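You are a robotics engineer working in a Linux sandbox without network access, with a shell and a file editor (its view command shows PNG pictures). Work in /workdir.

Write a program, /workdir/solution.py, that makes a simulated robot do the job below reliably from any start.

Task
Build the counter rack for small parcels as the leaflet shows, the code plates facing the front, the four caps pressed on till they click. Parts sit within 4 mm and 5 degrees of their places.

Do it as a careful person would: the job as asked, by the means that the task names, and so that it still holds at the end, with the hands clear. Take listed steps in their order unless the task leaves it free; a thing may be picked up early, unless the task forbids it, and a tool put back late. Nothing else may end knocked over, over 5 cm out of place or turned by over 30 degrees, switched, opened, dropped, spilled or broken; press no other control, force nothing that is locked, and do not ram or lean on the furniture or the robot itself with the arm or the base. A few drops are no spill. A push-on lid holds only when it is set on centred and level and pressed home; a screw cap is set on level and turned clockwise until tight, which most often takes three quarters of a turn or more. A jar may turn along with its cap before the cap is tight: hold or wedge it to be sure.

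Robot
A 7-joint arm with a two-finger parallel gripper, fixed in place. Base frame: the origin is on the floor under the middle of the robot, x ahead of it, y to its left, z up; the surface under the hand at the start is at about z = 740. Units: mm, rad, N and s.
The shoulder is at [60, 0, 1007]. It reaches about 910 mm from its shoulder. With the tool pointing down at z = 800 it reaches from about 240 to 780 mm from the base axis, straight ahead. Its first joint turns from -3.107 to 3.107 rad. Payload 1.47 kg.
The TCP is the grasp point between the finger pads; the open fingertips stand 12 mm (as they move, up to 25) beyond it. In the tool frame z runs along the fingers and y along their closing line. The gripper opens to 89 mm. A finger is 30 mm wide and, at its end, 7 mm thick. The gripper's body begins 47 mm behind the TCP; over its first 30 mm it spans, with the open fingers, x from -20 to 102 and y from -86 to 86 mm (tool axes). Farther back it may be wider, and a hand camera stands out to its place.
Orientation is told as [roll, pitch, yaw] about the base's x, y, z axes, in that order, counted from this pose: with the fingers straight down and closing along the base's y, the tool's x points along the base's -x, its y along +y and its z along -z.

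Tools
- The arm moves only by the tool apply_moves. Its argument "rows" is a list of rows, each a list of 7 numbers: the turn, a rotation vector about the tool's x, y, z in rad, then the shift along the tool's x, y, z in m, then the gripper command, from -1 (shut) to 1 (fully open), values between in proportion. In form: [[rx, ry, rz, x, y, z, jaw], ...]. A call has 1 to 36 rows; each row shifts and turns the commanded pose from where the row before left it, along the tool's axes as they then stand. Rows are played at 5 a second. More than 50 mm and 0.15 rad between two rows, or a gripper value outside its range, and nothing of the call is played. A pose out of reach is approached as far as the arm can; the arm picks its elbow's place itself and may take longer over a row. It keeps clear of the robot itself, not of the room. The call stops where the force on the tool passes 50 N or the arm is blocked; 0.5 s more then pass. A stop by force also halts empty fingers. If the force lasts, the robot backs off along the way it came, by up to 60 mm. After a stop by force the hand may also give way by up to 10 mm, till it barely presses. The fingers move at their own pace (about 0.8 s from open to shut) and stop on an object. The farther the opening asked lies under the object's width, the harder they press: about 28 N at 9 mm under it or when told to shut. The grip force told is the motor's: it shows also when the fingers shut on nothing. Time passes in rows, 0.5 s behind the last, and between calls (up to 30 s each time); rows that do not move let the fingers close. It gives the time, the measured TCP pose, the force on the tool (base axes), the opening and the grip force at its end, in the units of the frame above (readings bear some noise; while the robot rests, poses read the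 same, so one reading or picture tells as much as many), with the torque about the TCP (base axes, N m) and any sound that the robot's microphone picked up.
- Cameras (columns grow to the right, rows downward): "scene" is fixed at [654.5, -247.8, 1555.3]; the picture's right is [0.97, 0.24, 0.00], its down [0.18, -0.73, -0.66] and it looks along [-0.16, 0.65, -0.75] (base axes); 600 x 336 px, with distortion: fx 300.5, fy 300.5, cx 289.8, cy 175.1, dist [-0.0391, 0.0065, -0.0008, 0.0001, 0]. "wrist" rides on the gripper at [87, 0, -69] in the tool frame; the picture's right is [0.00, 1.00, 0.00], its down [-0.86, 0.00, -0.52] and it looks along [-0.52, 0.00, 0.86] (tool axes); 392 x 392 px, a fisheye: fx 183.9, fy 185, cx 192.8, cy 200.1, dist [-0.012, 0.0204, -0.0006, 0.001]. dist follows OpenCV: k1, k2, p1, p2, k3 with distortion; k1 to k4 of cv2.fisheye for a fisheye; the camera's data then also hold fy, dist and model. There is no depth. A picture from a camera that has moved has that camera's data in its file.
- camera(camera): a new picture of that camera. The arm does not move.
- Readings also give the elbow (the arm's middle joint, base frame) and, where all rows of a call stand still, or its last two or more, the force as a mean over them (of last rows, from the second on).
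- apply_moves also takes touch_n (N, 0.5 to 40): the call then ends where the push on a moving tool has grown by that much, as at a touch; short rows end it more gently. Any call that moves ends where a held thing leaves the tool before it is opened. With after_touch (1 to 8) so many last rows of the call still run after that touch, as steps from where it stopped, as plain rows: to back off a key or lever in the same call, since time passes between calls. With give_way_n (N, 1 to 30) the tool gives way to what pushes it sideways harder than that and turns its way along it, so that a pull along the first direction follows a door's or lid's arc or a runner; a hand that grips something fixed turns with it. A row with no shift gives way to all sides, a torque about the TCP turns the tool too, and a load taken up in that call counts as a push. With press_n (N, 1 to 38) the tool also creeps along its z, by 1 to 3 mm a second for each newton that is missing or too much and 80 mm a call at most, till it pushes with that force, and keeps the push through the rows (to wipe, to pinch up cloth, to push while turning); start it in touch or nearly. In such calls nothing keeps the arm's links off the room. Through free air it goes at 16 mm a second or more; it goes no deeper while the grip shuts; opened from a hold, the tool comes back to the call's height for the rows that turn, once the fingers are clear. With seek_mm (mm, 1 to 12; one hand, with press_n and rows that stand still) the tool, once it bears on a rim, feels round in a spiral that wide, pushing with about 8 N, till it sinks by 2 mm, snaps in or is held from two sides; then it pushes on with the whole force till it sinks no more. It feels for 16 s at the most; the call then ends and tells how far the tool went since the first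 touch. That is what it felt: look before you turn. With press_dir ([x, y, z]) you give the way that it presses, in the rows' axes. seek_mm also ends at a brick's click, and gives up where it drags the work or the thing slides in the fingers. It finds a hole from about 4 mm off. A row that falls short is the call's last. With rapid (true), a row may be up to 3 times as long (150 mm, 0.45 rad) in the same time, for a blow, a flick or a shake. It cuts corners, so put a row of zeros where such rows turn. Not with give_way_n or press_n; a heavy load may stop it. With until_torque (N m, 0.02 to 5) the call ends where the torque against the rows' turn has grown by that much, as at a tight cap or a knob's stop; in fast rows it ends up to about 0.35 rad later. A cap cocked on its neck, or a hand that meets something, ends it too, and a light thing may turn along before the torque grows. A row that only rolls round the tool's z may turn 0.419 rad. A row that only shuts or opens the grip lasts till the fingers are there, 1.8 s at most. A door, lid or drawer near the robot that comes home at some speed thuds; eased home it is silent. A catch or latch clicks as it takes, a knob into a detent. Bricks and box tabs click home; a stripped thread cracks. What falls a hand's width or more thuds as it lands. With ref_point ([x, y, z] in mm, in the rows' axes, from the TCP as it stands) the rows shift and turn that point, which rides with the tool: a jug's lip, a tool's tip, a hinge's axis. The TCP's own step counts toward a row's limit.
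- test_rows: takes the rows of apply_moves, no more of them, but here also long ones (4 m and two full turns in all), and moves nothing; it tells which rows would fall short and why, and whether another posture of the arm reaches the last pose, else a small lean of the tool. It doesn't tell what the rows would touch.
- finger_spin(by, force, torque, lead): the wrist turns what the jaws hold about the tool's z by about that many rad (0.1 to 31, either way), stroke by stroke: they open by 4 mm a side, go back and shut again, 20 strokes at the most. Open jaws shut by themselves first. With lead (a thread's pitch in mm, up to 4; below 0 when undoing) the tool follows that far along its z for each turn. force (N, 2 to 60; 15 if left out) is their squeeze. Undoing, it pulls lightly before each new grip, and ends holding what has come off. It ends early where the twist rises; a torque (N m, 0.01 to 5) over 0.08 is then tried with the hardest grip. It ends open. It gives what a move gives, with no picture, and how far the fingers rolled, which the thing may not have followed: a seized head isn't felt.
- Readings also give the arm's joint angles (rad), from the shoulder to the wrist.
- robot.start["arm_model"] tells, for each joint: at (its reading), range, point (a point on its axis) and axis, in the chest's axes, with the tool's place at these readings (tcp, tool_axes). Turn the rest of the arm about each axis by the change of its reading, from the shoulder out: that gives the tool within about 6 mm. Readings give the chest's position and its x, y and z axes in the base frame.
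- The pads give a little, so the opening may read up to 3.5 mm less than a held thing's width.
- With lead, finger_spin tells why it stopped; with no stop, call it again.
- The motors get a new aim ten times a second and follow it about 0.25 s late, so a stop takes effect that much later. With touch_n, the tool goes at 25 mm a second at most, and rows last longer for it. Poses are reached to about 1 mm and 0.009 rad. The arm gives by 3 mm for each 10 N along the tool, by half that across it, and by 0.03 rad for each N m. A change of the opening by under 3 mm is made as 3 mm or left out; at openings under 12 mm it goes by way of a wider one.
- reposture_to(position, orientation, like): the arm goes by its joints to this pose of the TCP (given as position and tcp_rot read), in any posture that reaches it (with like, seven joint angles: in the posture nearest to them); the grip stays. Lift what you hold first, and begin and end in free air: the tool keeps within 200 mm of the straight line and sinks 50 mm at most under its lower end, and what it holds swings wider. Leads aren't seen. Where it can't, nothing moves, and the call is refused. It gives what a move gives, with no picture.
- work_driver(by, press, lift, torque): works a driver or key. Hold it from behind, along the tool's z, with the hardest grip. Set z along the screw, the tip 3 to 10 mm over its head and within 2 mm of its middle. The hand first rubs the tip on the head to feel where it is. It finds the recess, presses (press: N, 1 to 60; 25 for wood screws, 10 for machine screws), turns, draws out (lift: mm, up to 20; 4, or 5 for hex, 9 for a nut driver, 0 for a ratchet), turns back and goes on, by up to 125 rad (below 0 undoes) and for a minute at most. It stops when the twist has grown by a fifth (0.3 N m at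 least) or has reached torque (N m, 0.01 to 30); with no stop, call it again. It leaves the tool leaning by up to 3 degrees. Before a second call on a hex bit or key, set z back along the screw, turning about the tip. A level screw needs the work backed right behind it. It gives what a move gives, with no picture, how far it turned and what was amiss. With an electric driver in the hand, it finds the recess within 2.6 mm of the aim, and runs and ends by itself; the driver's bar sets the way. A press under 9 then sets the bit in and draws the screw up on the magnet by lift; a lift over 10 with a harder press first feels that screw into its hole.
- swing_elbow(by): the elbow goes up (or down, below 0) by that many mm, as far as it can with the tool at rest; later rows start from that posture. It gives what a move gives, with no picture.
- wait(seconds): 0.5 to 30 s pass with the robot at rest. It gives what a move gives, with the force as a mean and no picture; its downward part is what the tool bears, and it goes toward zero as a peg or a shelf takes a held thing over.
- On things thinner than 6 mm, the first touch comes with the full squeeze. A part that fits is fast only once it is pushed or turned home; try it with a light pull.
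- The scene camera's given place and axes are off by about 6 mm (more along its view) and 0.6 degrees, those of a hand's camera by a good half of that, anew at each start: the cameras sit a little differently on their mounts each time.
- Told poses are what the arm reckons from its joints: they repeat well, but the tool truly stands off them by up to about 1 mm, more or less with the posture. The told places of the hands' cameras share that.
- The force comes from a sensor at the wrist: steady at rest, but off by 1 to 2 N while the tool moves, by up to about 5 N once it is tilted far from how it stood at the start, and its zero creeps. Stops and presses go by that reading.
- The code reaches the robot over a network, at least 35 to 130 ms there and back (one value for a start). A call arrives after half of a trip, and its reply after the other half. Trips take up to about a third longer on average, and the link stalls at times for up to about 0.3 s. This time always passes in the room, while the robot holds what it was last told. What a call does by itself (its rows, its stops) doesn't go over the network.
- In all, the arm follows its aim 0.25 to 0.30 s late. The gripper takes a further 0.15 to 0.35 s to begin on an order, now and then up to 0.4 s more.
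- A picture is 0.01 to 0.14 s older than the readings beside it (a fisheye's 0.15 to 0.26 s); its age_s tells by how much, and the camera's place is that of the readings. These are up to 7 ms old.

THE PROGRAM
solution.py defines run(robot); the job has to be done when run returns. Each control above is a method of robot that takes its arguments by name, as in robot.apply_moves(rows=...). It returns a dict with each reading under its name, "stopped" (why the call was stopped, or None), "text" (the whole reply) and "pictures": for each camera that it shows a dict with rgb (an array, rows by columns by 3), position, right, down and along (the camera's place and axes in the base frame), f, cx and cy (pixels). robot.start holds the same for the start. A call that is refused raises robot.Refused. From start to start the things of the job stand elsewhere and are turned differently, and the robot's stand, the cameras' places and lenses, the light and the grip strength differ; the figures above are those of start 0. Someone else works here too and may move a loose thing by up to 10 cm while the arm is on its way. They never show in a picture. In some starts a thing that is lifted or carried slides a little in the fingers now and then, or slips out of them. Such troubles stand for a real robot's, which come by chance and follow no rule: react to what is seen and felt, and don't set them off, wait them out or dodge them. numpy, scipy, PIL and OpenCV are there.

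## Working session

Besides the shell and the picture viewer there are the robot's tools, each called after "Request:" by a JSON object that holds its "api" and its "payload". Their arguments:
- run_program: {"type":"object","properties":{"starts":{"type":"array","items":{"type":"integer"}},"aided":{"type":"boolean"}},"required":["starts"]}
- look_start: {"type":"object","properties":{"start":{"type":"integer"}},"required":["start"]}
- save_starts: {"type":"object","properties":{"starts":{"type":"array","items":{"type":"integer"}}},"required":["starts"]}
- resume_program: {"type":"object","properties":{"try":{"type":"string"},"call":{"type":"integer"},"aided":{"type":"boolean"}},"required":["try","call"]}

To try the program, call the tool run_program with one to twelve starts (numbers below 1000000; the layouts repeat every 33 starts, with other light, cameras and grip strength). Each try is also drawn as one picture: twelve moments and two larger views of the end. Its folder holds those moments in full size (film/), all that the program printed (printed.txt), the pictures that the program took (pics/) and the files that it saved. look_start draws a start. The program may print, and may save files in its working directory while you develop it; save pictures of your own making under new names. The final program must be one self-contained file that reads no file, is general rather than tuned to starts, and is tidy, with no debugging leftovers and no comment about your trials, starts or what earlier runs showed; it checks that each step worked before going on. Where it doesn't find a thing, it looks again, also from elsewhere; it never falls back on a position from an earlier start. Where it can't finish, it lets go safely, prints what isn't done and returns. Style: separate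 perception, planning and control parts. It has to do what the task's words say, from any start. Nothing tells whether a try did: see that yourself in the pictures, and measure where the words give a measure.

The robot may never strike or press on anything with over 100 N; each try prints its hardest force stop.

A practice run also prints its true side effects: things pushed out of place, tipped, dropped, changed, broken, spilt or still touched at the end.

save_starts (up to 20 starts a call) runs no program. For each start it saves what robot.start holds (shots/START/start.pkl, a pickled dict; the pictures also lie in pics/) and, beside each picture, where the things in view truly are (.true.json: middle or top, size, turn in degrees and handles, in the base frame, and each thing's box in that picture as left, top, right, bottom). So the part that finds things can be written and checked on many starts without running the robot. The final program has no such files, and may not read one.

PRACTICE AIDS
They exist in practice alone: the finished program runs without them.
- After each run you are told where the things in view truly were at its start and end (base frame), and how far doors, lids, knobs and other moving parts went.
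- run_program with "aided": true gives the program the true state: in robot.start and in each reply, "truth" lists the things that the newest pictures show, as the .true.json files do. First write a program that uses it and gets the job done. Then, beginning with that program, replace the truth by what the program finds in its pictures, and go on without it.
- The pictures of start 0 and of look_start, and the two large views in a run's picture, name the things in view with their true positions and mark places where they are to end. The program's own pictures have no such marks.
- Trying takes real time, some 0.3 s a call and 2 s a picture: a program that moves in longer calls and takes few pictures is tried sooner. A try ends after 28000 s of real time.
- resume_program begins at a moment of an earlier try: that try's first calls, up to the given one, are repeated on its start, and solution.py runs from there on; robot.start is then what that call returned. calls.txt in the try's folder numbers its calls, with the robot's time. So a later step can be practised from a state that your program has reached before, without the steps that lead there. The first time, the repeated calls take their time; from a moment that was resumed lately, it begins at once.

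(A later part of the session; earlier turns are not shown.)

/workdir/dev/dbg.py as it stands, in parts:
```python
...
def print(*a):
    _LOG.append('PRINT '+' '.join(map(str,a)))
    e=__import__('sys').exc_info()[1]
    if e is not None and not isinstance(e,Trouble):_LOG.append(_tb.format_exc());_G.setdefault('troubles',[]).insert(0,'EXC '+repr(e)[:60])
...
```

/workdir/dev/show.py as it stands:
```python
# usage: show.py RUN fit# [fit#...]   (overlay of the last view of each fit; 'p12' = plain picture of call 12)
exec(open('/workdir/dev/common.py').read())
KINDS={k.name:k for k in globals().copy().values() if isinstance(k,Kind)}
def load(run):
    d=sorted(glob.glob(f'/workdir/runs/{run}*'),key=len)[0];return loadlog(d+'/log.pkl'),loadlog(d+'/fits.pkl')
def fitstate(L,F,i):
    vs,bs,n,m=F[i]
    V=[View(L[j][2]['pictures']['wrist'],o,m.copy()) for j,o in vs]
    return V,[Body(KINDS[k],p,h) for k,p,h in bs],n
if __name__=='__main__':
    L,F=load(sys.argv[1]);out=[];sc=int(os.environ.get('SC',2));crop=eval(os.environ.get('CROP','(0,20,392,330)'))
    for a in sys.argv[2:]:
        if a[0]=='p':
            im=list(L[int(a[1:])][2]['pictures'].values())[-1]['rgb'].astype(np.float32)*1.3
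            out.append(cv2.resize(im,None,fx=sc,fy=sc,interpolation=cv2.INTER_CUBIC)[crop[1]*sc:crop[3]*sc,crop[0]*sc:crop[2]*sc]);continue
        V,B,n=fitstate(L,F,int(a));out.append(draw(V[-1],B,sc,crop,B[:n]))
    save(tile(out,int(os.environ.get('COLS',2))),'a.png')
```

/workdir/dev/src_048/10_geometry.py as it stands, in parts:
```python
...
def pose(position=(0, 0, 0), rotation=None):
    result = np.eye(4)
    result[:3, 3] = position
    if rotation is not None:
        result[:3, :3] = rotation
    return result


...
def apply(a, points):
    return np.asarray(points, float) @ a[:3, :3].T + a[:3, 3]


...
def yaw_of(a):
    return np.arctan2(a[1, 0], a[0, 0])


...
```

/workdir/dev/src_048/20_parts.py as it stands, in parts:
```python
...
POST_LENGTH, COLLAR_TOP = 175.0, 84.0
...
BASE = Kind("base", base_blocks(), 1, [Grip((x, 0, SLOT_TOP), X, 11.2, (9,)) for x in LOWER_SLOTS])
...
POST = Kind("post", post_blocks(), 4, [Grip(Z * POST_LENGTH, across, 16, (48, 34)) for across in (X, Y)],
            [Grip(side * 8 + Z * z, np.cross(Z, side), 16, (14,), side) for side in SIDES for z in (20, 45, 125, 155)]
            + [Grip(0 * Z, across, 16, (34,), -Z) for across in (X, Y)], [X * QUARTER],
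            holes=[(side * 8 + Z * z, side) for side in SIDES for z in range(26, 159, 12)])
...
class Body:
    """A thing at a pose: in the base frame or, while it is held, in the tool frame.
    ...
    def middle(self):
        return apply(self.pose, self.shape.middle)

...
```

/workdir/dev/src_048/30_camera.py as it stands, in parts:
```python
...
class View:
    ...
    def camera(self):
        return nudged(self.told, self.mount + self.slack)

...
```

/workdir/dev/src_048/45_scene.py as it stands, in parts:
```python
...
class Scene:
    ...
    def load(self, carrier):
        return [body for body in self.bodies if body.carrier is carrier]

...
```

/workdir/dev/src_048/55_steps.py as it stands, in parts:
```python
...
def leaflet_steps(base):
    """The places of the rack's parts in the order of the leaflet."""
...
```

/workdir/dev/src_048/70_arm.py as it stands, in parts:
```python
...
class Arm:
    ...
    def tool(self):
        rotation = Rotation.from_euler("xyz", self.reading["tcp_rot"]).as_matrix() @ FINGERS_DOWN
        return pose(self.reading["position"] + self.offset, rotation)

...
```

```bash
cd /workdir; for f in runs/048*/log.txt; do echo -n "${f:5:12} "; grep "'touch_n': 21\|PRESSED" $f | awk '/PRESSED/{printf "| ";next}{s=($NF=="snap")?"S":"-"; printf "%s",s}'; grep "SEATED cap" $f | sed 's/.*cap (//; s/|.*//' | awk '{printf " %s",$3}'; echo; done; grep -B16 -A8 "TROUBLE the rear beam does not" runs/048_start221/log.txt | cut -c1-190; grep -B7 "TROUBLE the rear beam does not" runs/047_start9/log.txt | cut -c1-190
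```

```text
048_start212 S-| S-| S-| S-|  0.4 0.3 0.3 0.2
048_start213 S-| S-| S-| S-|  0.6 0.6 0.8 0.9
048_start214 S-| S-| S-| -|  0.7 0.6 0.9 1.2
048_start215 S-| S-| S-| S-|  0.9 1.1 1.1 0.9
048_start216 S-| S-| S-| S-|  0.5 1.0 0.5 1.1
048_start217 S-| S-| S-| S-|  0.6 0.7 0.7 0.8
048_start218 S-| S-| S-| S-|  0.2 0.8 1.0 1.0
048_start219 S-| S-| S-| S-|  0.5 0.4 1.2 1.0
048_start220 S-| S-| S-| S-|  0.4 0.3 0.6 0.7
048_start221 S-| S-| S-| S-|  0.9 0.5 0.2 0.3
048_start222 S-| S-| -| S-|  0.2 0.7 1.2 1.3
[178   352]   follow {'step': 5, 'touch_n': 4} stop: None left (0.1 0.0 0.1 | -0.2 0.1 0.2) F [ 0.1  0.1 -0.6] w 12.0 
[179   352]   fit#62 base 0.67 (0.2 -0.1 -0.4 | 0.0 -0.0 -0.0);
[179   352]   fit#63 post 0.55 (0.0 -0.1 0.0 | 0.0 0.0 -0.0); post 0.42 (0.0 -0.0 0.0 | 0.1 0.0 -0.0);
[179   352]   fit#64 held rear beam slid 0.8 tell 0.32 (0.3 0.3 0.8 | -0.0 0.1 0.1)
[180   356]   follow {'step': 5, 'touch_n': 4} stop: None left (0.0 0.1 0.1 | -0.2 0.2 0.2) F [ 0.1 -0.2 -0.7] w 12.0 
[181   357]   follow {'step': 4, 'touch_n': 3} stop: row 4:he force on the tool  left (-1.0 -0.1 -98.0 | 0.0 0.2 0.0) F [ 0.3  0.  -0.5] w 12.0 
[181   357] LOWER rear beam False height 89.8 q [0.2 1.3] 
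[183   359]   follow {'step': 5, 'touch_n': 4} stop: None left (-0.1 -0.3 -0.0 | -0.3 -0.2 0.0) F [-0.1  0.1 -0.6] w 12.0 
[184   359]   fit#65 base 0.68 (0.0 0.0 -0.2 | 0.0 -0.0 -0.0);
[184   359]   fit#66 post 0.54 (0.1 -0.1 0.1 | 0.0 0.1 -0.0); post 0.43 (-0.2 -0.1 -0.0 | 0.1 0.1 -0.0);
[184   359]   fit#67 held rear beam slid -0.4 tell 0.28 (0.5 0.4 -0.4 | -0.1 0.3 0.1)
[185   363]   follow {'step': 5, 'touch_n': 4} stop: None left (0.5 0.6 0.3 | 0.3 -0.0 -0.2) F [ 0.  -0.1 -0.6] w 12.0 
[186   364]   follow {'step': 4, 'touch_n': 3} stop: row 4:he force on the tool  left (-0.2 -0.1 -95.2 | 0.4 0.1 -0.0) F [-0.1  0.  -0.1] w 12.0 
[188   375]   follow {'step': 2, 'touch_n': 12} stop: None left (-0.5 -0.1 -0.8 | -0.3 0.1 0.1) F [-0.4  0.3  2.4] w 12.0 
[188   375] LOWER rear beam True height -6.2 q [0.1 1.3] 
[191   379]   fit#68 rear beam 0.14 (0.5 -1.0 -0.2 | 0.1 0.0 -0.5); base 0.58 (0.1 -0.2 0.2 | -0.0 0.0 0.0);
[191   379] TROUBLE the rear beam does not sit where it was put
PRINT Looking again: the rear beam does not sit where it was put.
[202   396]   hunt#0 rear beam r 220 0.84 [672. 265. 768.] up[-0.4 -0.1 -0.9]; 0.75 [672. 264. 768.] up[ 0.7  0.2 -0.7]; 0.67 [677. 241. 774.] up[-0.7 -0.3  0.6]
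[210   430]   hunt#1 rear beam r 158 1.04 [670. 264. 769.] up[-0.9 -0.2  0.5]; 0.99 [671. 264. 769.] up[-0.9 -0.2 -0.4]; 0.92 [671. 265. 767.] up[-0.9 -0.2 -0.4]
[210   430]   flips rear beam [0.22, 0.64, 1.13] -> [0.8, 1.93, 0.19] FLIPPED
[210   430]   EXAMINED 1.08 [671. 265. 770.] up[ 0.9  0.2 -0.5]
[210   430] SURVEY base 579,266,761 -42/0; leaflet 730,411,872 -52/0; tray 726,51,747 -45/0; stand 411,464,754 135/0; green c 529,212,773 -42/0; purple  710,-39,763 -45/0; shelf p 248,383,76
[212   459]   fit#69 rear beam 0.84 (0.4 -0.4 0.1 | 0.0 0.0 0.2);
[212   459]   flips rear beam [0.8, 1.93, 0.19] -> [1.11, 2.24, 0.38] 
[220   463]   fit#70 post 0.06 (-0.0 -0.0 -0.0 | 0.0 -0.0 0.0); post 0.56 (0.0 0.0 -0.0 | 0.0 0.1 0.0);
[220   463]   fit#71 held rear beam slid -0.7 tell 0.16 (-0.9 0.2 -0.7 | -0.0 -0.3 0.1)
[221   467]   follow {'step': 5, 'touch_n': 4} stop: None left (0.6 0.2 0.0 | 0.4 -0.2 0.2) F [-1.1  0.1 -0.9] w 11.9 
[222   468]   follow {'step': 4, 'touch_n': 3} stop: row 4:he force on the tool  left (-0.0 -0.2 -94.7 | 0.3 -0.3 0.2) F [-0.8 -0.2 -0.3] w 11.9 
[224   479]   follow {'step': 2, 'touch_n': 12} stop: None left (0.8 0.5 1.3 | -0.4 -0.1 0.2) F [-0.5 -0.4 -0.2] w 11.9 
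[224   479] LOWER rear beam True height -8.4 q [0.2 1.6] 
[227   483]   fit#72 rear beam 0.12 (-0.4 0.4 0.1 | -0.0 -0.0 0.0); base 0.76 (-0.0 -0.1 0.1 | -0.1 0.0 -0.1);
[227   483] TROUBLE the rear beam does not sit where it was put
```

```bash
cd /workdir && grep -h "'touch_n': 12.*snap" runs/048*/log.txt | cut -c1-150; grep -B30 "TROUBLE the rear beam does not" runs/048_start221/log.txt | head -14 | cut -c1-190; grep "SEATED post" runs/048_start221/log.txt; SC=3 COLS=2 CROP="(0,100,392,300)" python dev/show.py 048_start221 63 64 67 68 2>&1 | tail -3
```

```text
[164   324]   follow {'step': 4, 'touch_n': 3} stop: row 10the force on the tool left (1.2 0.4 -7.5 | -0.0 0.2 -0.1) F [ 1.  -0.5  0.7] w 16.1 
[164   324] LOWER post True height 0.5 q [ 0.1 -0.5] 
[167   328]   fit#56 post 0.48 (-0.1 0.0 0.1 | -0.0 -0.1 -0.0); base 0.68 (-0.0 0.0 0.1 | 0.0 -0.0 -0.0);
[167   328] SEATED post (0.0 0.1 -0.0 | -0.0 0.1 0.0)
[169   333]   fit#57 rear beam 0.92 (-0.0 0.3 0.1 | 0.0 -0.0 -0.3);
[169   333]   flips rear beam [inf, 0.0, inf] -> [inf, 0.64, inf] 
[169   333] GRASP rear beam at [ 0.  0. 26.] out [0. 0. 1.] w 11.8 tilt 0 slant 0 depth 8.5 open 34 -> step
[171   336]   follow {'step': 5, 'touch_n': 5} stop: None left (0.5 -0.2 0.0 | 0.0 0.0 -0.2) F [0.  0.  0.3] w 34.0 
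[173   340]   follow {'step': 12, 'touch_n': 10} stop: None left (-0.4 0.4 -0.1 | 0.0 -0.1 -0.1) F [ 0.1 -0.1 -0.7] w 12.0 
[174   340]   fit#58 held rear beam slid -0.5 tell 0.22 (-0.2 -0.1 -0.5 | -0.0 -0.0 0.1)
[174   340] TOOK rear beam w 12.0 F [ 0.1 -0.1 -0.7] q [ 0.3 -1.7]
[176   348]   fit#59 base 0.66 (0.7 0.1 -0.5 | 0.0 -0.0 -0.0);
[176   348]   fit#60 post 0.59 (-0.3 -0.2 -0.1 | 0.0 -0.1 -0.0); post 0.50 (-0.1 0.1 -0.0 | 0.0 0.1 -0.0);
[176   348]   fit#61 held rear beam slid 0.3 tell 0.21 (0.1 0.3 0.3 | -0.0 -0.0 0.1)
[107   209] SEATED post (-0.1 0.3 0.5 | 0.0 -0.1 -0.0)
[132   258] SEATED post (-0.1 0.2 0.1 | 0.1 0.0 -0.0)
[150   295] SEATED post (0.1 0.5 0.2 | 0.1 -0.0 0.0)
[167   328] SEATED post (0.0 0.1 -0.0 | -0.0 0.1 0.0)
```

View /workdir/dev/a.png

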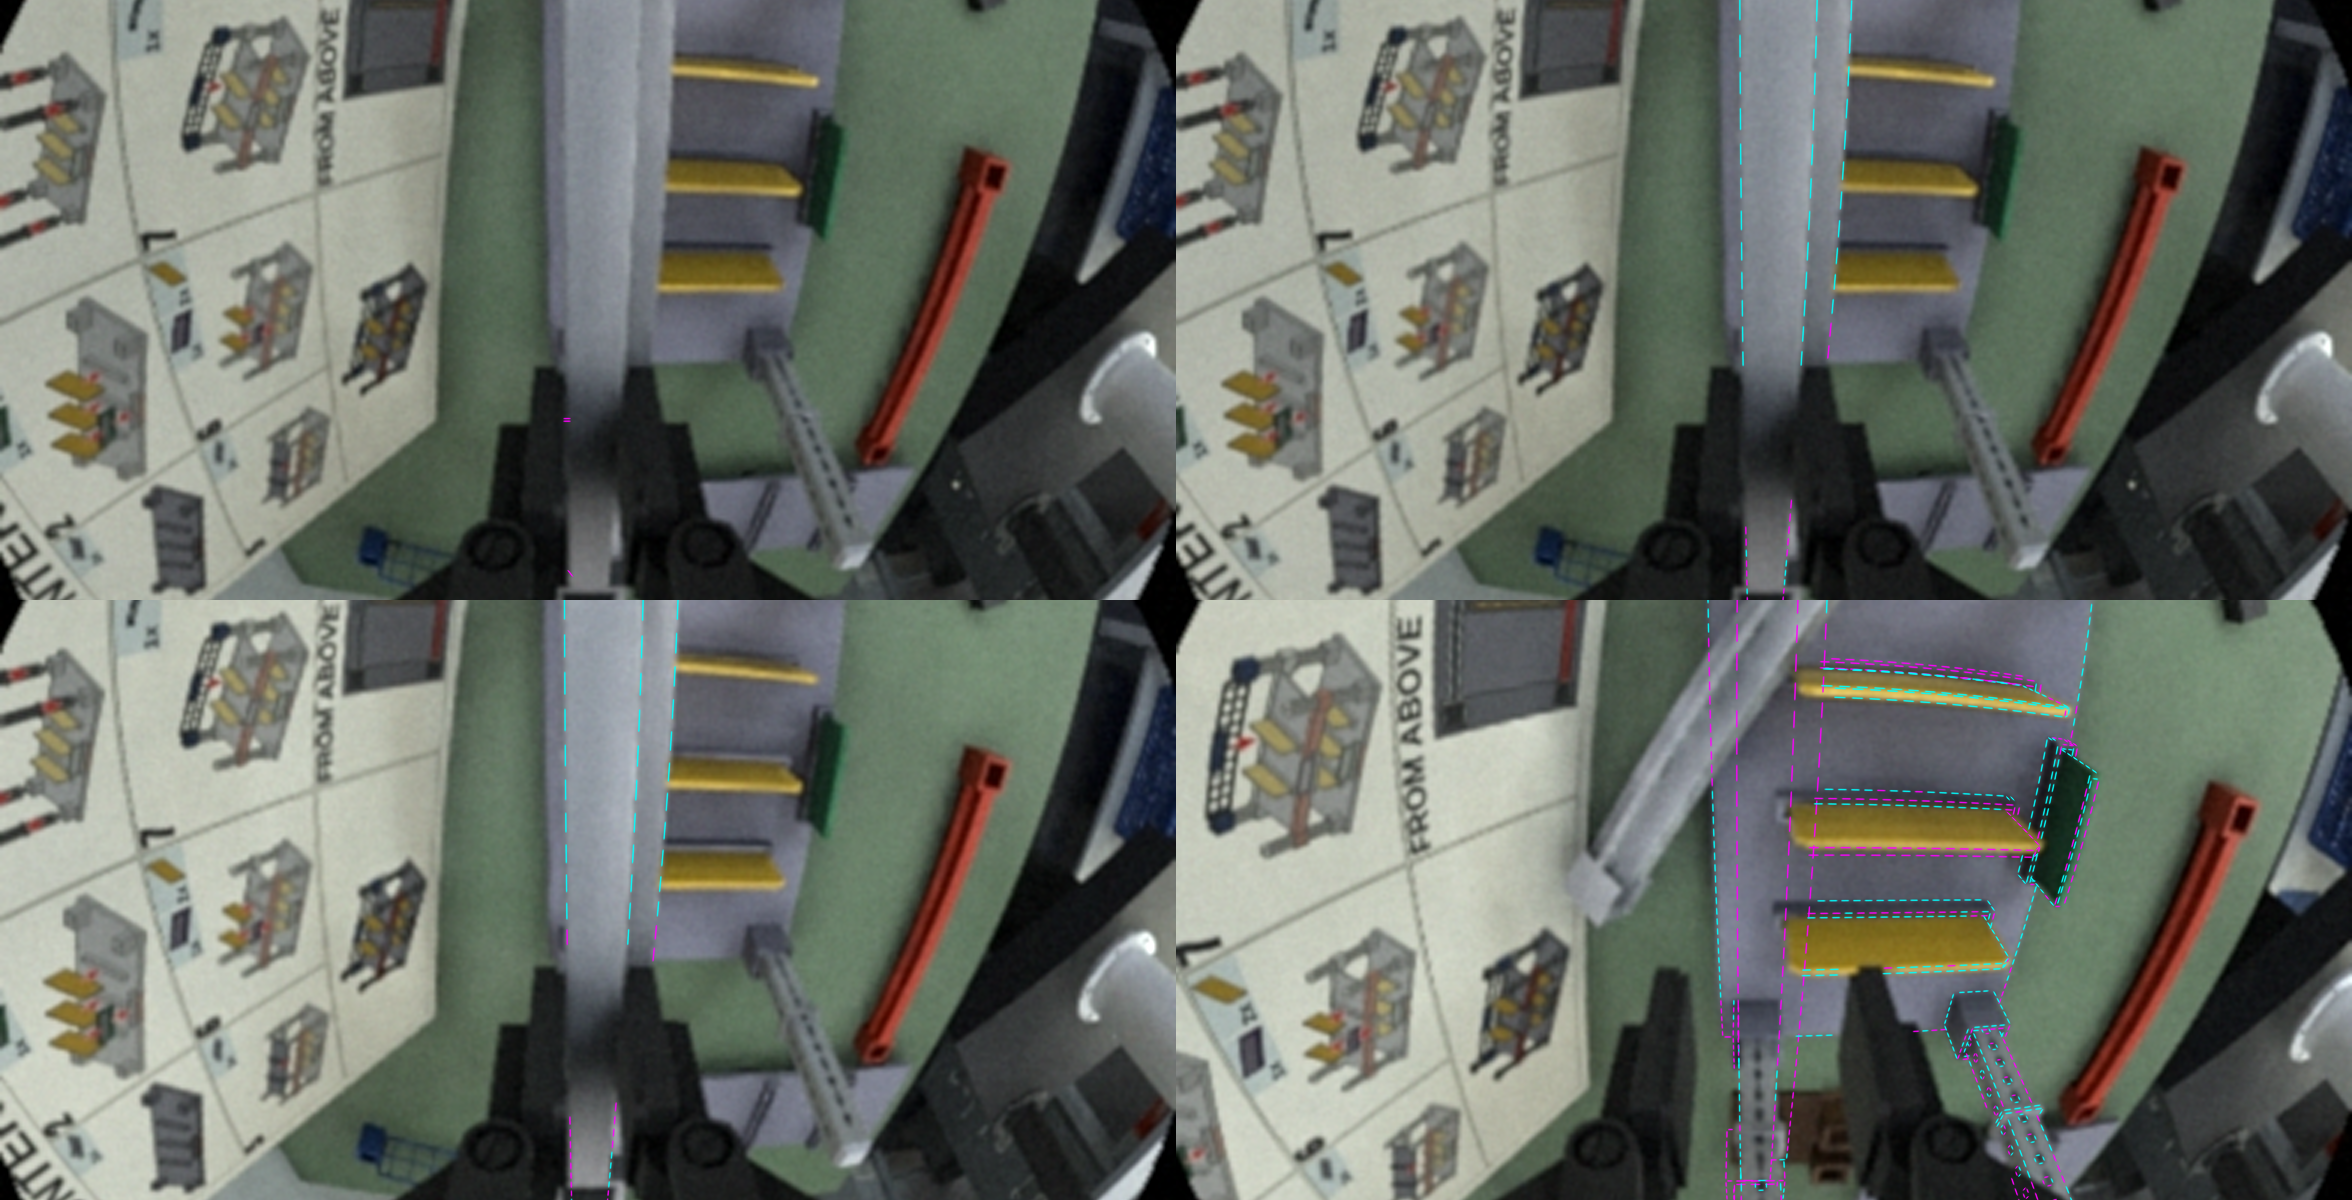

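```bash
cd /workdir && python - <<'E'
import pickle,glob,re,numpy as np
for run,cs in (('048_start221',(180,181,182,185,186,187,188)),('047_start9',(221,222,223,224))):
    L=pickle.load(open(f'runs/{run}/log.pkl','rb'))
    for i in cs:
        n,kw,r=L[i];print(i,len(kw['rows']),kw.get('touch_n'),r['position'],r['force'],r['ft_torque'],r['grip_width'],(r['stopped'] or '')[:20])
exec(open('dev/common.py').read())
for s in leaflet_steps(Body(BASE,np.eye(4))):print(s.kind.name,s.entry,end='; ')
print()
import collections
C=collections.Counter()
for f in sorted(glob.glob('runs/0[34]*/log.txt')):
    L=open(f).read().split('\n')
    for i,l in enumerate(L):
        m=re.search(r'LOWER (rear beam|front beam|wire back|shelf panel) (\w+) height (\S+)',l)
        if m:
            C[m[1]]+=1
            second="'touch_n': 12" in L[i-1]
            first=re.search(r'left \(\S+ \S+ (\S+)',L[i-2] if second else L[i-1])
            if m[2]=='False' or second and float(first[1])<-13 or abs(float(m[3]))>4:print(f[5:17],m[1],m[2],'first %.1f'%(-float(first[1])-7),'second' if second else '','end',m[3])
print(C)
E
```

```text
180 2 4 [621.7, 312.4, 977.7] [0.1, -0.2, -0.7] [0.06, 0.03, 0.0] 12.0 
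181 27 3 [621.5, 312.9, 972.6] [0.3, 0.0, -0.5] [0.04, 0.05, -0.02] 12.0 stopped in row 4: th
182 2 None [621.8, 312.8, 979.7] [0.0, 0.1, -0.8] [0.01, 0.02, -0.02] 12.0 
185 2 4 [621.8, 312.1, 976.2] [0.0, -0.1, -0.6] [0.04, 0.02, -0.01] 12.0 
186 27 3 [622.3, 312.4, 969.7] [-0.1, 0.0, -0.1] [-0.02, -0.02, -0.02] 12.0 stopped in row 4: th
187 36 12 [621.7, 312.9, 898.4] [-0.6, 0.5, 1.0] [-0.17, -0.18, -0.03] 12.0 
188 13 12 [621.6, 313.3, 875.3] [-0.4, 0.3, 2.4] [-0.11, -0.13, -0.03] 12.0 
221 2 4 [544.5, 418.1, 976.8] [-1.1, 0.1, -0.9] [-0.05, -0.22, 0.0] 11.9 
222 27 3 [544.2, 418.9, 969.4] [-0.8, -0.2, -0.3] [0.01, -0.15, 0.0] 11.9 stopped in row 4: th
223 36 12 [543.8, 417.7, 897.9] [-0.5, -0.4, 1.2] [0.14, -0.02, 0.0] 12.2 
224 13 12 [544.4, 417.7, 873.4] [-0.5, -0.4, -0.2] [0.07, -0.07, 0.0] 11.9 
green code plate 10; divider 10.5; divider 10.5; divider 10.5; post 28.0; post 28.0; post 28.0; post 28.0; rear beam 91.0; front beam 91.0; shelf panel 10.0; purple code plate 10.2; divider 10.8; divider 10.8; wire back 65.0; cap 10.0; cap 10.0; cap 10.0; cap 10.0; 
030_start11/ shelf panel False first 10.6  end 10.6
030_start17/ shelf panel False first 9.8  end 9.8
031_start26/ rear beam False first 92.3  end 92.3
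031_start26/ rear beam False first 91.5  end 91.5
031_start26/ rear beam False first 90.3  end 90.3
031_start26/ rear beam True first 87.8 second end -5.2
034_start29/ shelf panel False first 10.0  end 10.0
034_start29/ wire back True first 3.7 second end 5.1
035_start10/ shelf panel False first 9.5  end 9.5
035_start3/l shelf panel True first -6.2  end -6.2
035_start32/ shelf panel False first 10.1  end 10.1
035_start4/l shelf panel True first -4.7  end -4.7
036_start44/ wire back True first 6.0 second end 7.4
036_start48/ shelf panel False first 10.4  end 10.4
036_start49/ shelf panel False first 9.9  end 9.9
036_start50/ shelf panel False first 10.8  end 10.8
036_start9/l shelf panel False first 9.8  end 9.8
040_start104 shelf panel False first 9.9  end 9.9
041_start48/ shelf panel False first 9.8  end 9.8
042_start201 shelf panel False first 9.6  end 9.6
042_start203 shelf panel False first 10.2  end 10.2
042_start207 shelf panel False first 10.3  end 10.3
047_start9/l rear beam False first 91.9  end 91.4
047_start9/l rear beam False first 90.2  end 89.6
047_start9/l rear beam True first 87.7 second end -8.4
048_start214 shelf panel False first 9.7  end 9.7
048_start215 shelf panel False first 9.9  end 9.9
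048_start221 rear beam False first 91.0  end 89.8
048_start221 rear beam True first 88.2 second end -6.2
Counter({'rear beam': 98, 'shelf panel': 94, 'front beam': 89, 'wire back': 80})
```

```bash
cd /workdir && cat > solution.py <<'E'
def run(robot):
    print(robot.start['position'],robot.start['tcp_rot'])
    seen=set()
    for c in ('wrist','scene'):
        for x in robot.camera(camera=c)['truth']:
            if ('post' in x['name'] or 'rear' in x['name'] or 'base' in x['name']) and 'cap' not in x['name'] and str(x['centre']) not in seen:
                seen.add(str(x['centre']));print({k:v for k,v in x.items() if k not in('box','size')})
E
cat > dev/t_c.py <<'E'
exec(open('/workdir/dev/show.py').read().split("if __name__")[0])
L,F=load(sys.argv[1])
for i in map(int,sys.argv[2:]):
    V,B,n=fitstate(L,F,i)
    for b in B:
        if b.held:
            p=V[-1].tool@b.pose;print(i,'held',(p@pose(b.shape.middle))[:3,3].round(1),'sleeves',apply(p,[(-125,0,0),(125,0,0)]).round(1).tolist(),'yaw %.2f'%np.degrees(yaw_of(p)))
        elif b.kind is POST and b.pose[2,3]>755 and b.middle[0]>500:print(i,'post mid',b.middle.round(1),'top',apply(b.pose,[0,0,POST_LENGTH]).round(1))
E
python dev/t_c.py 048_start221 64 67
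```

```text
64 held [620.  311.3 948.9] sleeves [[712.4, 227.1, 936.2], [528.4, 396.2, 935.7]] yaw 137.41
64 post mid [528.3 396.7 842.9] top [528.6 396.4 930.4]
67 held [620.  311.8 950. ] sleeves [[712.6, 227.8, 936.8], [528.0, 396.5, 937.3]] yaw 137.58
67 post mid [528.3 396.9 842.7] top [528.5 396.7 930.2]
```

Request:
{"api": "resume_program", "payload": {"try": "048_start221", "call": 180, "aided": true}}

```text
start 221: the program ran to its end; ended at 356 s after 2 calls; force stops 0; side effects: rack rear is still touched; picture: runs/049_start221/film.png
truly, at the start (base frame, mm): rack base middle [580.0, 267.0, 762.0], turned -43.0 degrees; rack post middle [414.0, 503.0, 833.0], turned -45.0 degrees; rack post middle [450.0, 466.0, 833.0], turned -45.0 degrees; rack post middle [374.0, 463.0, 833.0], turned -45.0 degrees; rack post middle [411.0, 426.0, 833.0], turned -45.0 degrees; front beam middle [355.0, 194.0, 753.0], turned -46.0 degrees; rear beam middle [435.0, 202.0, 753.0], turned -49.0 degrees; shelf panel middle [249.0, 383.0, 764.0], turned 45.0 degrees; wire back middle [374.0, 662.0, 766.0], turned -151.0 degrees; shelf divider middle [699.0, 136.0, 768.0], turned -45.0 degrees; shelf divider middle [727.0, 107.0, 768.0], turned -45.0 degrees; shelf divider middle [755.0, 79.0, 768.0], turned -45.0 degrees; shelf divider middle [783.0, 51.0, 768.0], turned -45.0 degrees; shelf divider middle [812.0, 23.0, 768.0], turned -45.0 degrees; code plate middle [637.0, 35.0, 763.0], turned -45.0 degrees; code plate middle [711.0, -39.0, 763.0], turned -45.0 degrees
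truly, at the end (base frame, mm): rack base middle [580.0, 267.0, 762.0], turned -43.0 degrees; rack post middle [714.0, 228.0, 843.0], turned -42.0 degrees; rack post middle [530.0, 397.0, 843.0], turned -42.0 degrees; rack post middle [630.0, 137.0, 843.0], turned -43.0 degrees; rack post middle [446.0, 306.0, 843.0], turned -43.0 degrees; front beam middle [355.0, 194.0, 753.0], turned -46.0 degrees; rear beam middle [654.0, 283.0, 948.0], turned 137.0 degrees; shelf panel middle [249.0, 383.0, 764.0], turned 45.0 degrees; wire back middle [374.0, 662.0, 766.0], turned -151.0 degrees; shelf divider middle [539.0, 304.0, 779.0], turned -43.0 degrees; shelf divider middle [580.0, 267.0, 779.0], turned -43.0 degrees; shelf divider middle [621.0, 229.0, 779.0], turned -43.0 degrees; shelf divider middle [783.0, 51.0, 768.0], turned -45.0 degrees; shelf divider middle [812.0, 23.0, 768.0], turned -45.0 degrees; code plate middle [530.0, 213.0, 774.0], turned -42.0 degrees; code plate middle [711.0, -39.0, 763.0], turned -45.0 degrees
[621.8, 312.4, 977.6] [0.004, -0.002, 2.398]
{'name': 'rack base', 'centre': [580.0, 267.0, 762.0], 'yaw': -43.0, 'tilt': 0, 'foot_top_z': [740.0, 784.0]}
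{'name': 'rack post', 'centre': [714.0, 228.0, 843.0], 'yaw': -42.0, 'tilt': 0, 'foot_top_z': [756.0, 931.0]}
{'name': 'rack post', 'centre': [530.0, 397.0, 843.0], 'yaw': -42.0, 'tilt': 0, 'foot_top_z': [756.0, 931.0]}
{'name': 'rack post', 'centre': [630.0, 137.0, 843.0], 'yaw': -43.0, 'tilt': 0, 'foot_top_z': [756.0, 931.0]}
{'name': 'rack post', 'centre': [446.0, 306.0, 843.0], 'yaw': -43.0, 'tilt': 0, 'foot_top_z': [756.0, 931.0]}
{'name': 'rear beam', 'centre': [654.0, 283.0, 948.0], 'yaw': 137.0, 'tilt': 0, 'foot_top_z': [935.0, 961.0]}
```

```bash
cd /workdir && grep SURVEY runs/048_start221/log.txt | head -1 | cut -c1-600; SC=2 COLS=3 CROP="(60,0,330,392)" python dev/show.py 048_start221 57 58 61 2>&1 | tail -3; cat src/35_fit.py; grep -n "def track" -A22 src/45_scene.py
```

```text
[ 22    65] SURVEY base 578,266,762 -43/0; leaflet 729,411,872 -53/0; tray 725,51,747 -45/0; stand 411,464,754 135/0; green c 635,34,763 -45/0; purple  709,-39,763 -45/0; shelf p 248,383,764 45/0; front b 352,193,753 -45/0; rear be 433,201,753 -49/0; wire ba 373,662,766 29/0; cap 544,41,747 165/0; cap 658,-67,747 124/0; cap 620,-36,747 161/0; cap 631,-103,747 162/0;
class Freedom:
    """How far some bodies, as one, may be from where they are thought to be: six spreads about a pivot in the first."""

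    def __init__(self, bodies, spread, pivot=np.eye(4)):
        self.bodies, self.spread = bodies, np.array(spread, float)
        self.frame, self.twist = bodies[0].pose @ pivot, np.zeros(6)
        self.pivots = {body: inverse(body.pose) @ self.frame for body in bodies}

    def chain(self, body):
        """The matrix that turns a twist at the pivot into a twist of that body."""
        rotation, position = self.pivots[body][:3, :3], self.pivots[body][:3, 3]
        return np.block([[rotation, np.cross(position, rotation.T).T], [0 * rotation, rotation]])

    def move(self, step):
        self.twist = self.twist + step
        for body, pivot in self.pivots.items():
            body.pose = nudged(self.frame, self.twist) @ inverse(pivot)

    def outlines(self, view, scene):
        scene = self.bodies + [body for body in scene if body not in self.pivots]
        return [outline for outline in (Outline(view, body, scene) for body in self.bodies) if len(outline)]


def sweep(views, scene, freedom):
    """Tries a grid of poses over the body's freest axes and keeps the one that meets most edges."""
    window, tables, slopes, weights = 16, [], [], []
    for view in views:
        for outline in freedom.outlines(view, scene):
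            outline.match(1.5)
            slopes.append(outline.linearise()[1] @ freedom.chain(outline.body))
            tables.append((outline.responses(window)[1] / 0.12).clip(0, 1))
            weights.append(outline.weight)
    if not tables:
        return
    table, slope, weight = (np.concatenate(a).astype(np.float32) for a in (tables, slopes, weights))
    motion = np.sqrt(weight @ slope ** 2 / weight.sum()) * 2.5 * freedom.spread
    finest = max(9, int(np.cbrt(1e7 / len(table)) / 2))
    counts = np.where(motion >= np.sort(motion)[-3], np.minimum(np.floor(motion / 0.6), finest), 0).astype(int)
    shares = np.stack(np.meshgrid(*(np.arange(-n, n + 1) / max(n, 1) for n in counts)), -1).reshape(-1, 6)
    twists = (shares * 2.5 * freedom.spread).astype(np.float32)
    blur = max(0.8, 0.9 * (motion / np.maximum(counts, 1))[counts > 0].max(initial=0))
    table = cv2.GaussianBlur(table * weight[:, None], (0, 0), blur, sigmaY=0.01)
    table[:, [0, -1]] = 0
    columns = np.rint(2 * twists @ slope.T + table.shape[1] // 2).astype(np.int32).clip(0, table.shape[1] - 1)
    scores = table[np.arange(len(table)), columns].sum(1)
    freedom.move(twists[(scores - 0.2 * (shares ** 2).sum(1)).argmax()])


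def fit(views, scene, freedoms, mount_spread=1e-6, windows=(3.0, 2.0, 1.5)):
    """Moves the bodies, and the camera within its slack, until their edges lie on the pictures' edges.

    Returns, for each freedom, the share of its edges that the pictures confirm.
    """
    first_view = 6 * len(freedoms)
    spread = np.concatenate([f.spread for f in freedoms] + [ARM_SLACK] * len(views) + [np.zeros(6) + mount_spread])
    mount, start = views[0].mount, views[0].mount.copy()
    for window in windows:
        outlines = [(i, k, outline) for i, freedom in enumerate(freedoms) for k, view in enumerate(views)
                    for outline in freedom.outlines(view, scene)]
        for _ in range(3):
            state = np.concatenate([f.twist for f in freedoms] + [v.slack for v in views] + [mount - start])
            normal, pull = np.eye(len(spread)), -state / spread
            for i, k, outline in outlines:
                outline.match(window)
                miss, by_body, by_camera = outline.linearise()
                slope = np.c_[by_body @ freedoms[i].chain(outline.body), by_camera * (not outline.body.held), by_camera]
                index = np.r_[6 * i:6 * i + 6, first_view + 6 * k:first_view + 6 * k + 6, -6:0]
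                slope *= spread[index]
                weight = outline.weight * outline.strength / (1 + (miss / (0.35 * window)) ** 2) ** 2 / PIXEL_NOISE ** 2
                normal[np.ix_(index, index)] += slope.T @ (slope * weight[:, None])
                pull[index] -= slope.T @ (miss * weight)
            steps = (np.linalg.solve(normal, pull) * spread).reshape(-1, 6)
            for freedom, step in zip(freedoms, steps):
                freedom.move(step)
            for view, step in zip(views, steps[len(freedoms):]):
                view.slack += step
            mount += steps[-1]
    evidence = np.zeros((len(freedoms), 2))
    for i, _, outline in outlines:
        evidence[i] += outline.agreement()
    for view in views:
        view.slack = np.zeros(6)
    return evidence[:, 0] / (evidence[:, 1] + 2)


def refine(views, scene, bodies, spread, pivot=np.eye(4)):
    """Fits some bodies, as one, from some way off; returns the share of their edges that the pictures confirm."""
    freedom = Freedom(bodies, spread, pivot)
    sweep(views, scene, freedom)
    return fit(views, scene, [freedom])[0]


def calibrate(views, scene, body):
    """Finds how the camera sits on its mount from views of one body on the table."""
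    others = [other for other in scene if other is not body]
    for view in views:
        seen = Body(body.kind, body.pose)
        if refine([view], others, [seen], (6, 6, 4, 0.007, 0.007, 0.015)) > 0.4:
            view.slack = twist_between(view.told, body.pose @ inverse(seen.pose) @ view.camera) - view.mount
    fit(views, scene, [Freedom([body], (10, 10, 0.1, 1e-4, 1e-4, 0.03))], MOUNT_SPREAD, (3.0, 2.0, 1.5, 1.5))


def tone(colours):
    return np.log(np.asarray(colours, np.float32) + 12)


def colour_miss(view, scene, body):
    """How far the picture's colours over a body are from the body's own, whatever the brightness."""
    points = apply(body.pose, body.shape.skin)
    _, expected, owner = view.render([body, *scene, view.hand], points)
    ratio = (tone(view.sample(view.project(points))) - tone(expected))[owner == 0]
    return np.abs(ratio - np.median(ratio)).mean() if len(ratio) else np.inf


def preference(view, scene, first, second):
    """How much more a picture looks like the first body than like the second in its stead, from -1 to 1."""
    fineness, area = 2, np.zeros(2 * np.array(view.image.shape[:2]), np.uint8)
    for body in (first, second):
        pixels = view.project(apply(body.pose, body.shape.skin))
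        cv2.fillConvexPoly(area, cv2.convexHull(np.rint(fineness * pixels).astype(np.int32)), 1)
    pixels = np.argwhere(cv2.dilate(area, np.ones((13, 13))))[:, ::-1] / fineness
    pixels = pixels[view.shows(pixels)][::1 + len(pixels) // 30000]
    points = view.camera[:3, 3] + view.rays(pixels)
    _, behind, owner = blocked = view.render([*scene, view.hand], points)
    meant, hits = [], []
    for body in (first, second):
        depth, colour, own = view.render([body], points)
        hits.append((own == 0) & (depth < blocked[0] + 0.5))
        meant.append(tone(np.where(hits[-1][:, None], colour, behind)))
    seen, meant, hits = tone(view.sample(pixels)), np.array(meant), np.array(hits)
    alike, clear = np.abs(meant[0] - meant[1]).max(1) < 0.02, (owner != len(scene)) | hits.all(0)
    for own in (True, False):
        sample = alike & clear & (hits == own).all(0)
        meant[hits == own] += np.median((seen - meant[0])[sample], axis=0) if sample.any() else 0
    apart, off = (a - 0.6 * a.mean(1, keepdims=True) for a in (meant[0] - meant[1], seen - meant.mean(0)))
    size = np.linalg.norm(apart, axis=1) + 1e-6
    weight = np.minimum(size / 0.3, 1) * (clear & ~alike)
    return weight @ (2 * (off * apart).sum(1) / size ** 2).clip(-1, 1) / (weight.sum() + 15 * fineness ** 2)


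def weigh_flips(views, scene, part):
    """Adds what the pictures tell of which way round a part is, and turns it the likeliest way."""
    flips, others = part.kind.flips, [body for body in scene if body is not part]
    for index in 1 + np.flatnonzero(part.leads[1:] < 3):
        part.leads[index] += sum(preference(view, others, part, Body(part.kind, part.pose @ flips[index])) for view in views)
    best = part.leads.argmin()
    part.pose, part.leads = part.pose @ flips[best], part.leads[np.arange(len(flips)) ^ best] - part.leads[best]

105:    def track(self, views, body, spread=None):
106-        """Fits a body with its load near where it was; returns whether the pictures show it there."""
107-        before, (usual, pivot) = body.pose, play(body)
108-        confirmed = refine(views, self.bodies, [body] + self.load(body), spread or usual, pivot) >= GOOD_SHARE
109-        if not confirmed:
110-            self.move(body, before)
111-        return confirmed
112-
113-    def judge(self, views, kind, at):
114-        """The share and the bodies of a thing, with what it comes with, fitted near that pose."""
115-        body = Body(kind, at)
116-        bodies = [body] + [Body(part, at @ place, carrier=body) for part, place in CONTENTS.get(kind, [])]
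117-        views = nearest_views(views, body)
118-        if kind is PANEL:
119-            refine(views, self.bodies, bodies, *play(body))
120-        return refine(views, self.bodies, bodies, *play(body)), bodies
121-
122-    def find(self, top, kind, wanted=1, least=GOOD_SHARE):
123-        """Adds up to so many things of a kind from the map; returns how many it found."""
124-        rest = shifted(ON_TABLE, Z * 10) if kind is PANEL else ON_TABLE
125-        turns = {BASE: (0, np.pi), FRONT_BEAM: (0, np.pi), REAR_BEAM: (0, np.pi), STAND: (0, np.pi / 2)}.get(kind, (0,))
126-        judged, found = [], []
127-        for score, start in top.candidates(kind, rest, 2 * wanted + 1, self.bodies):
```

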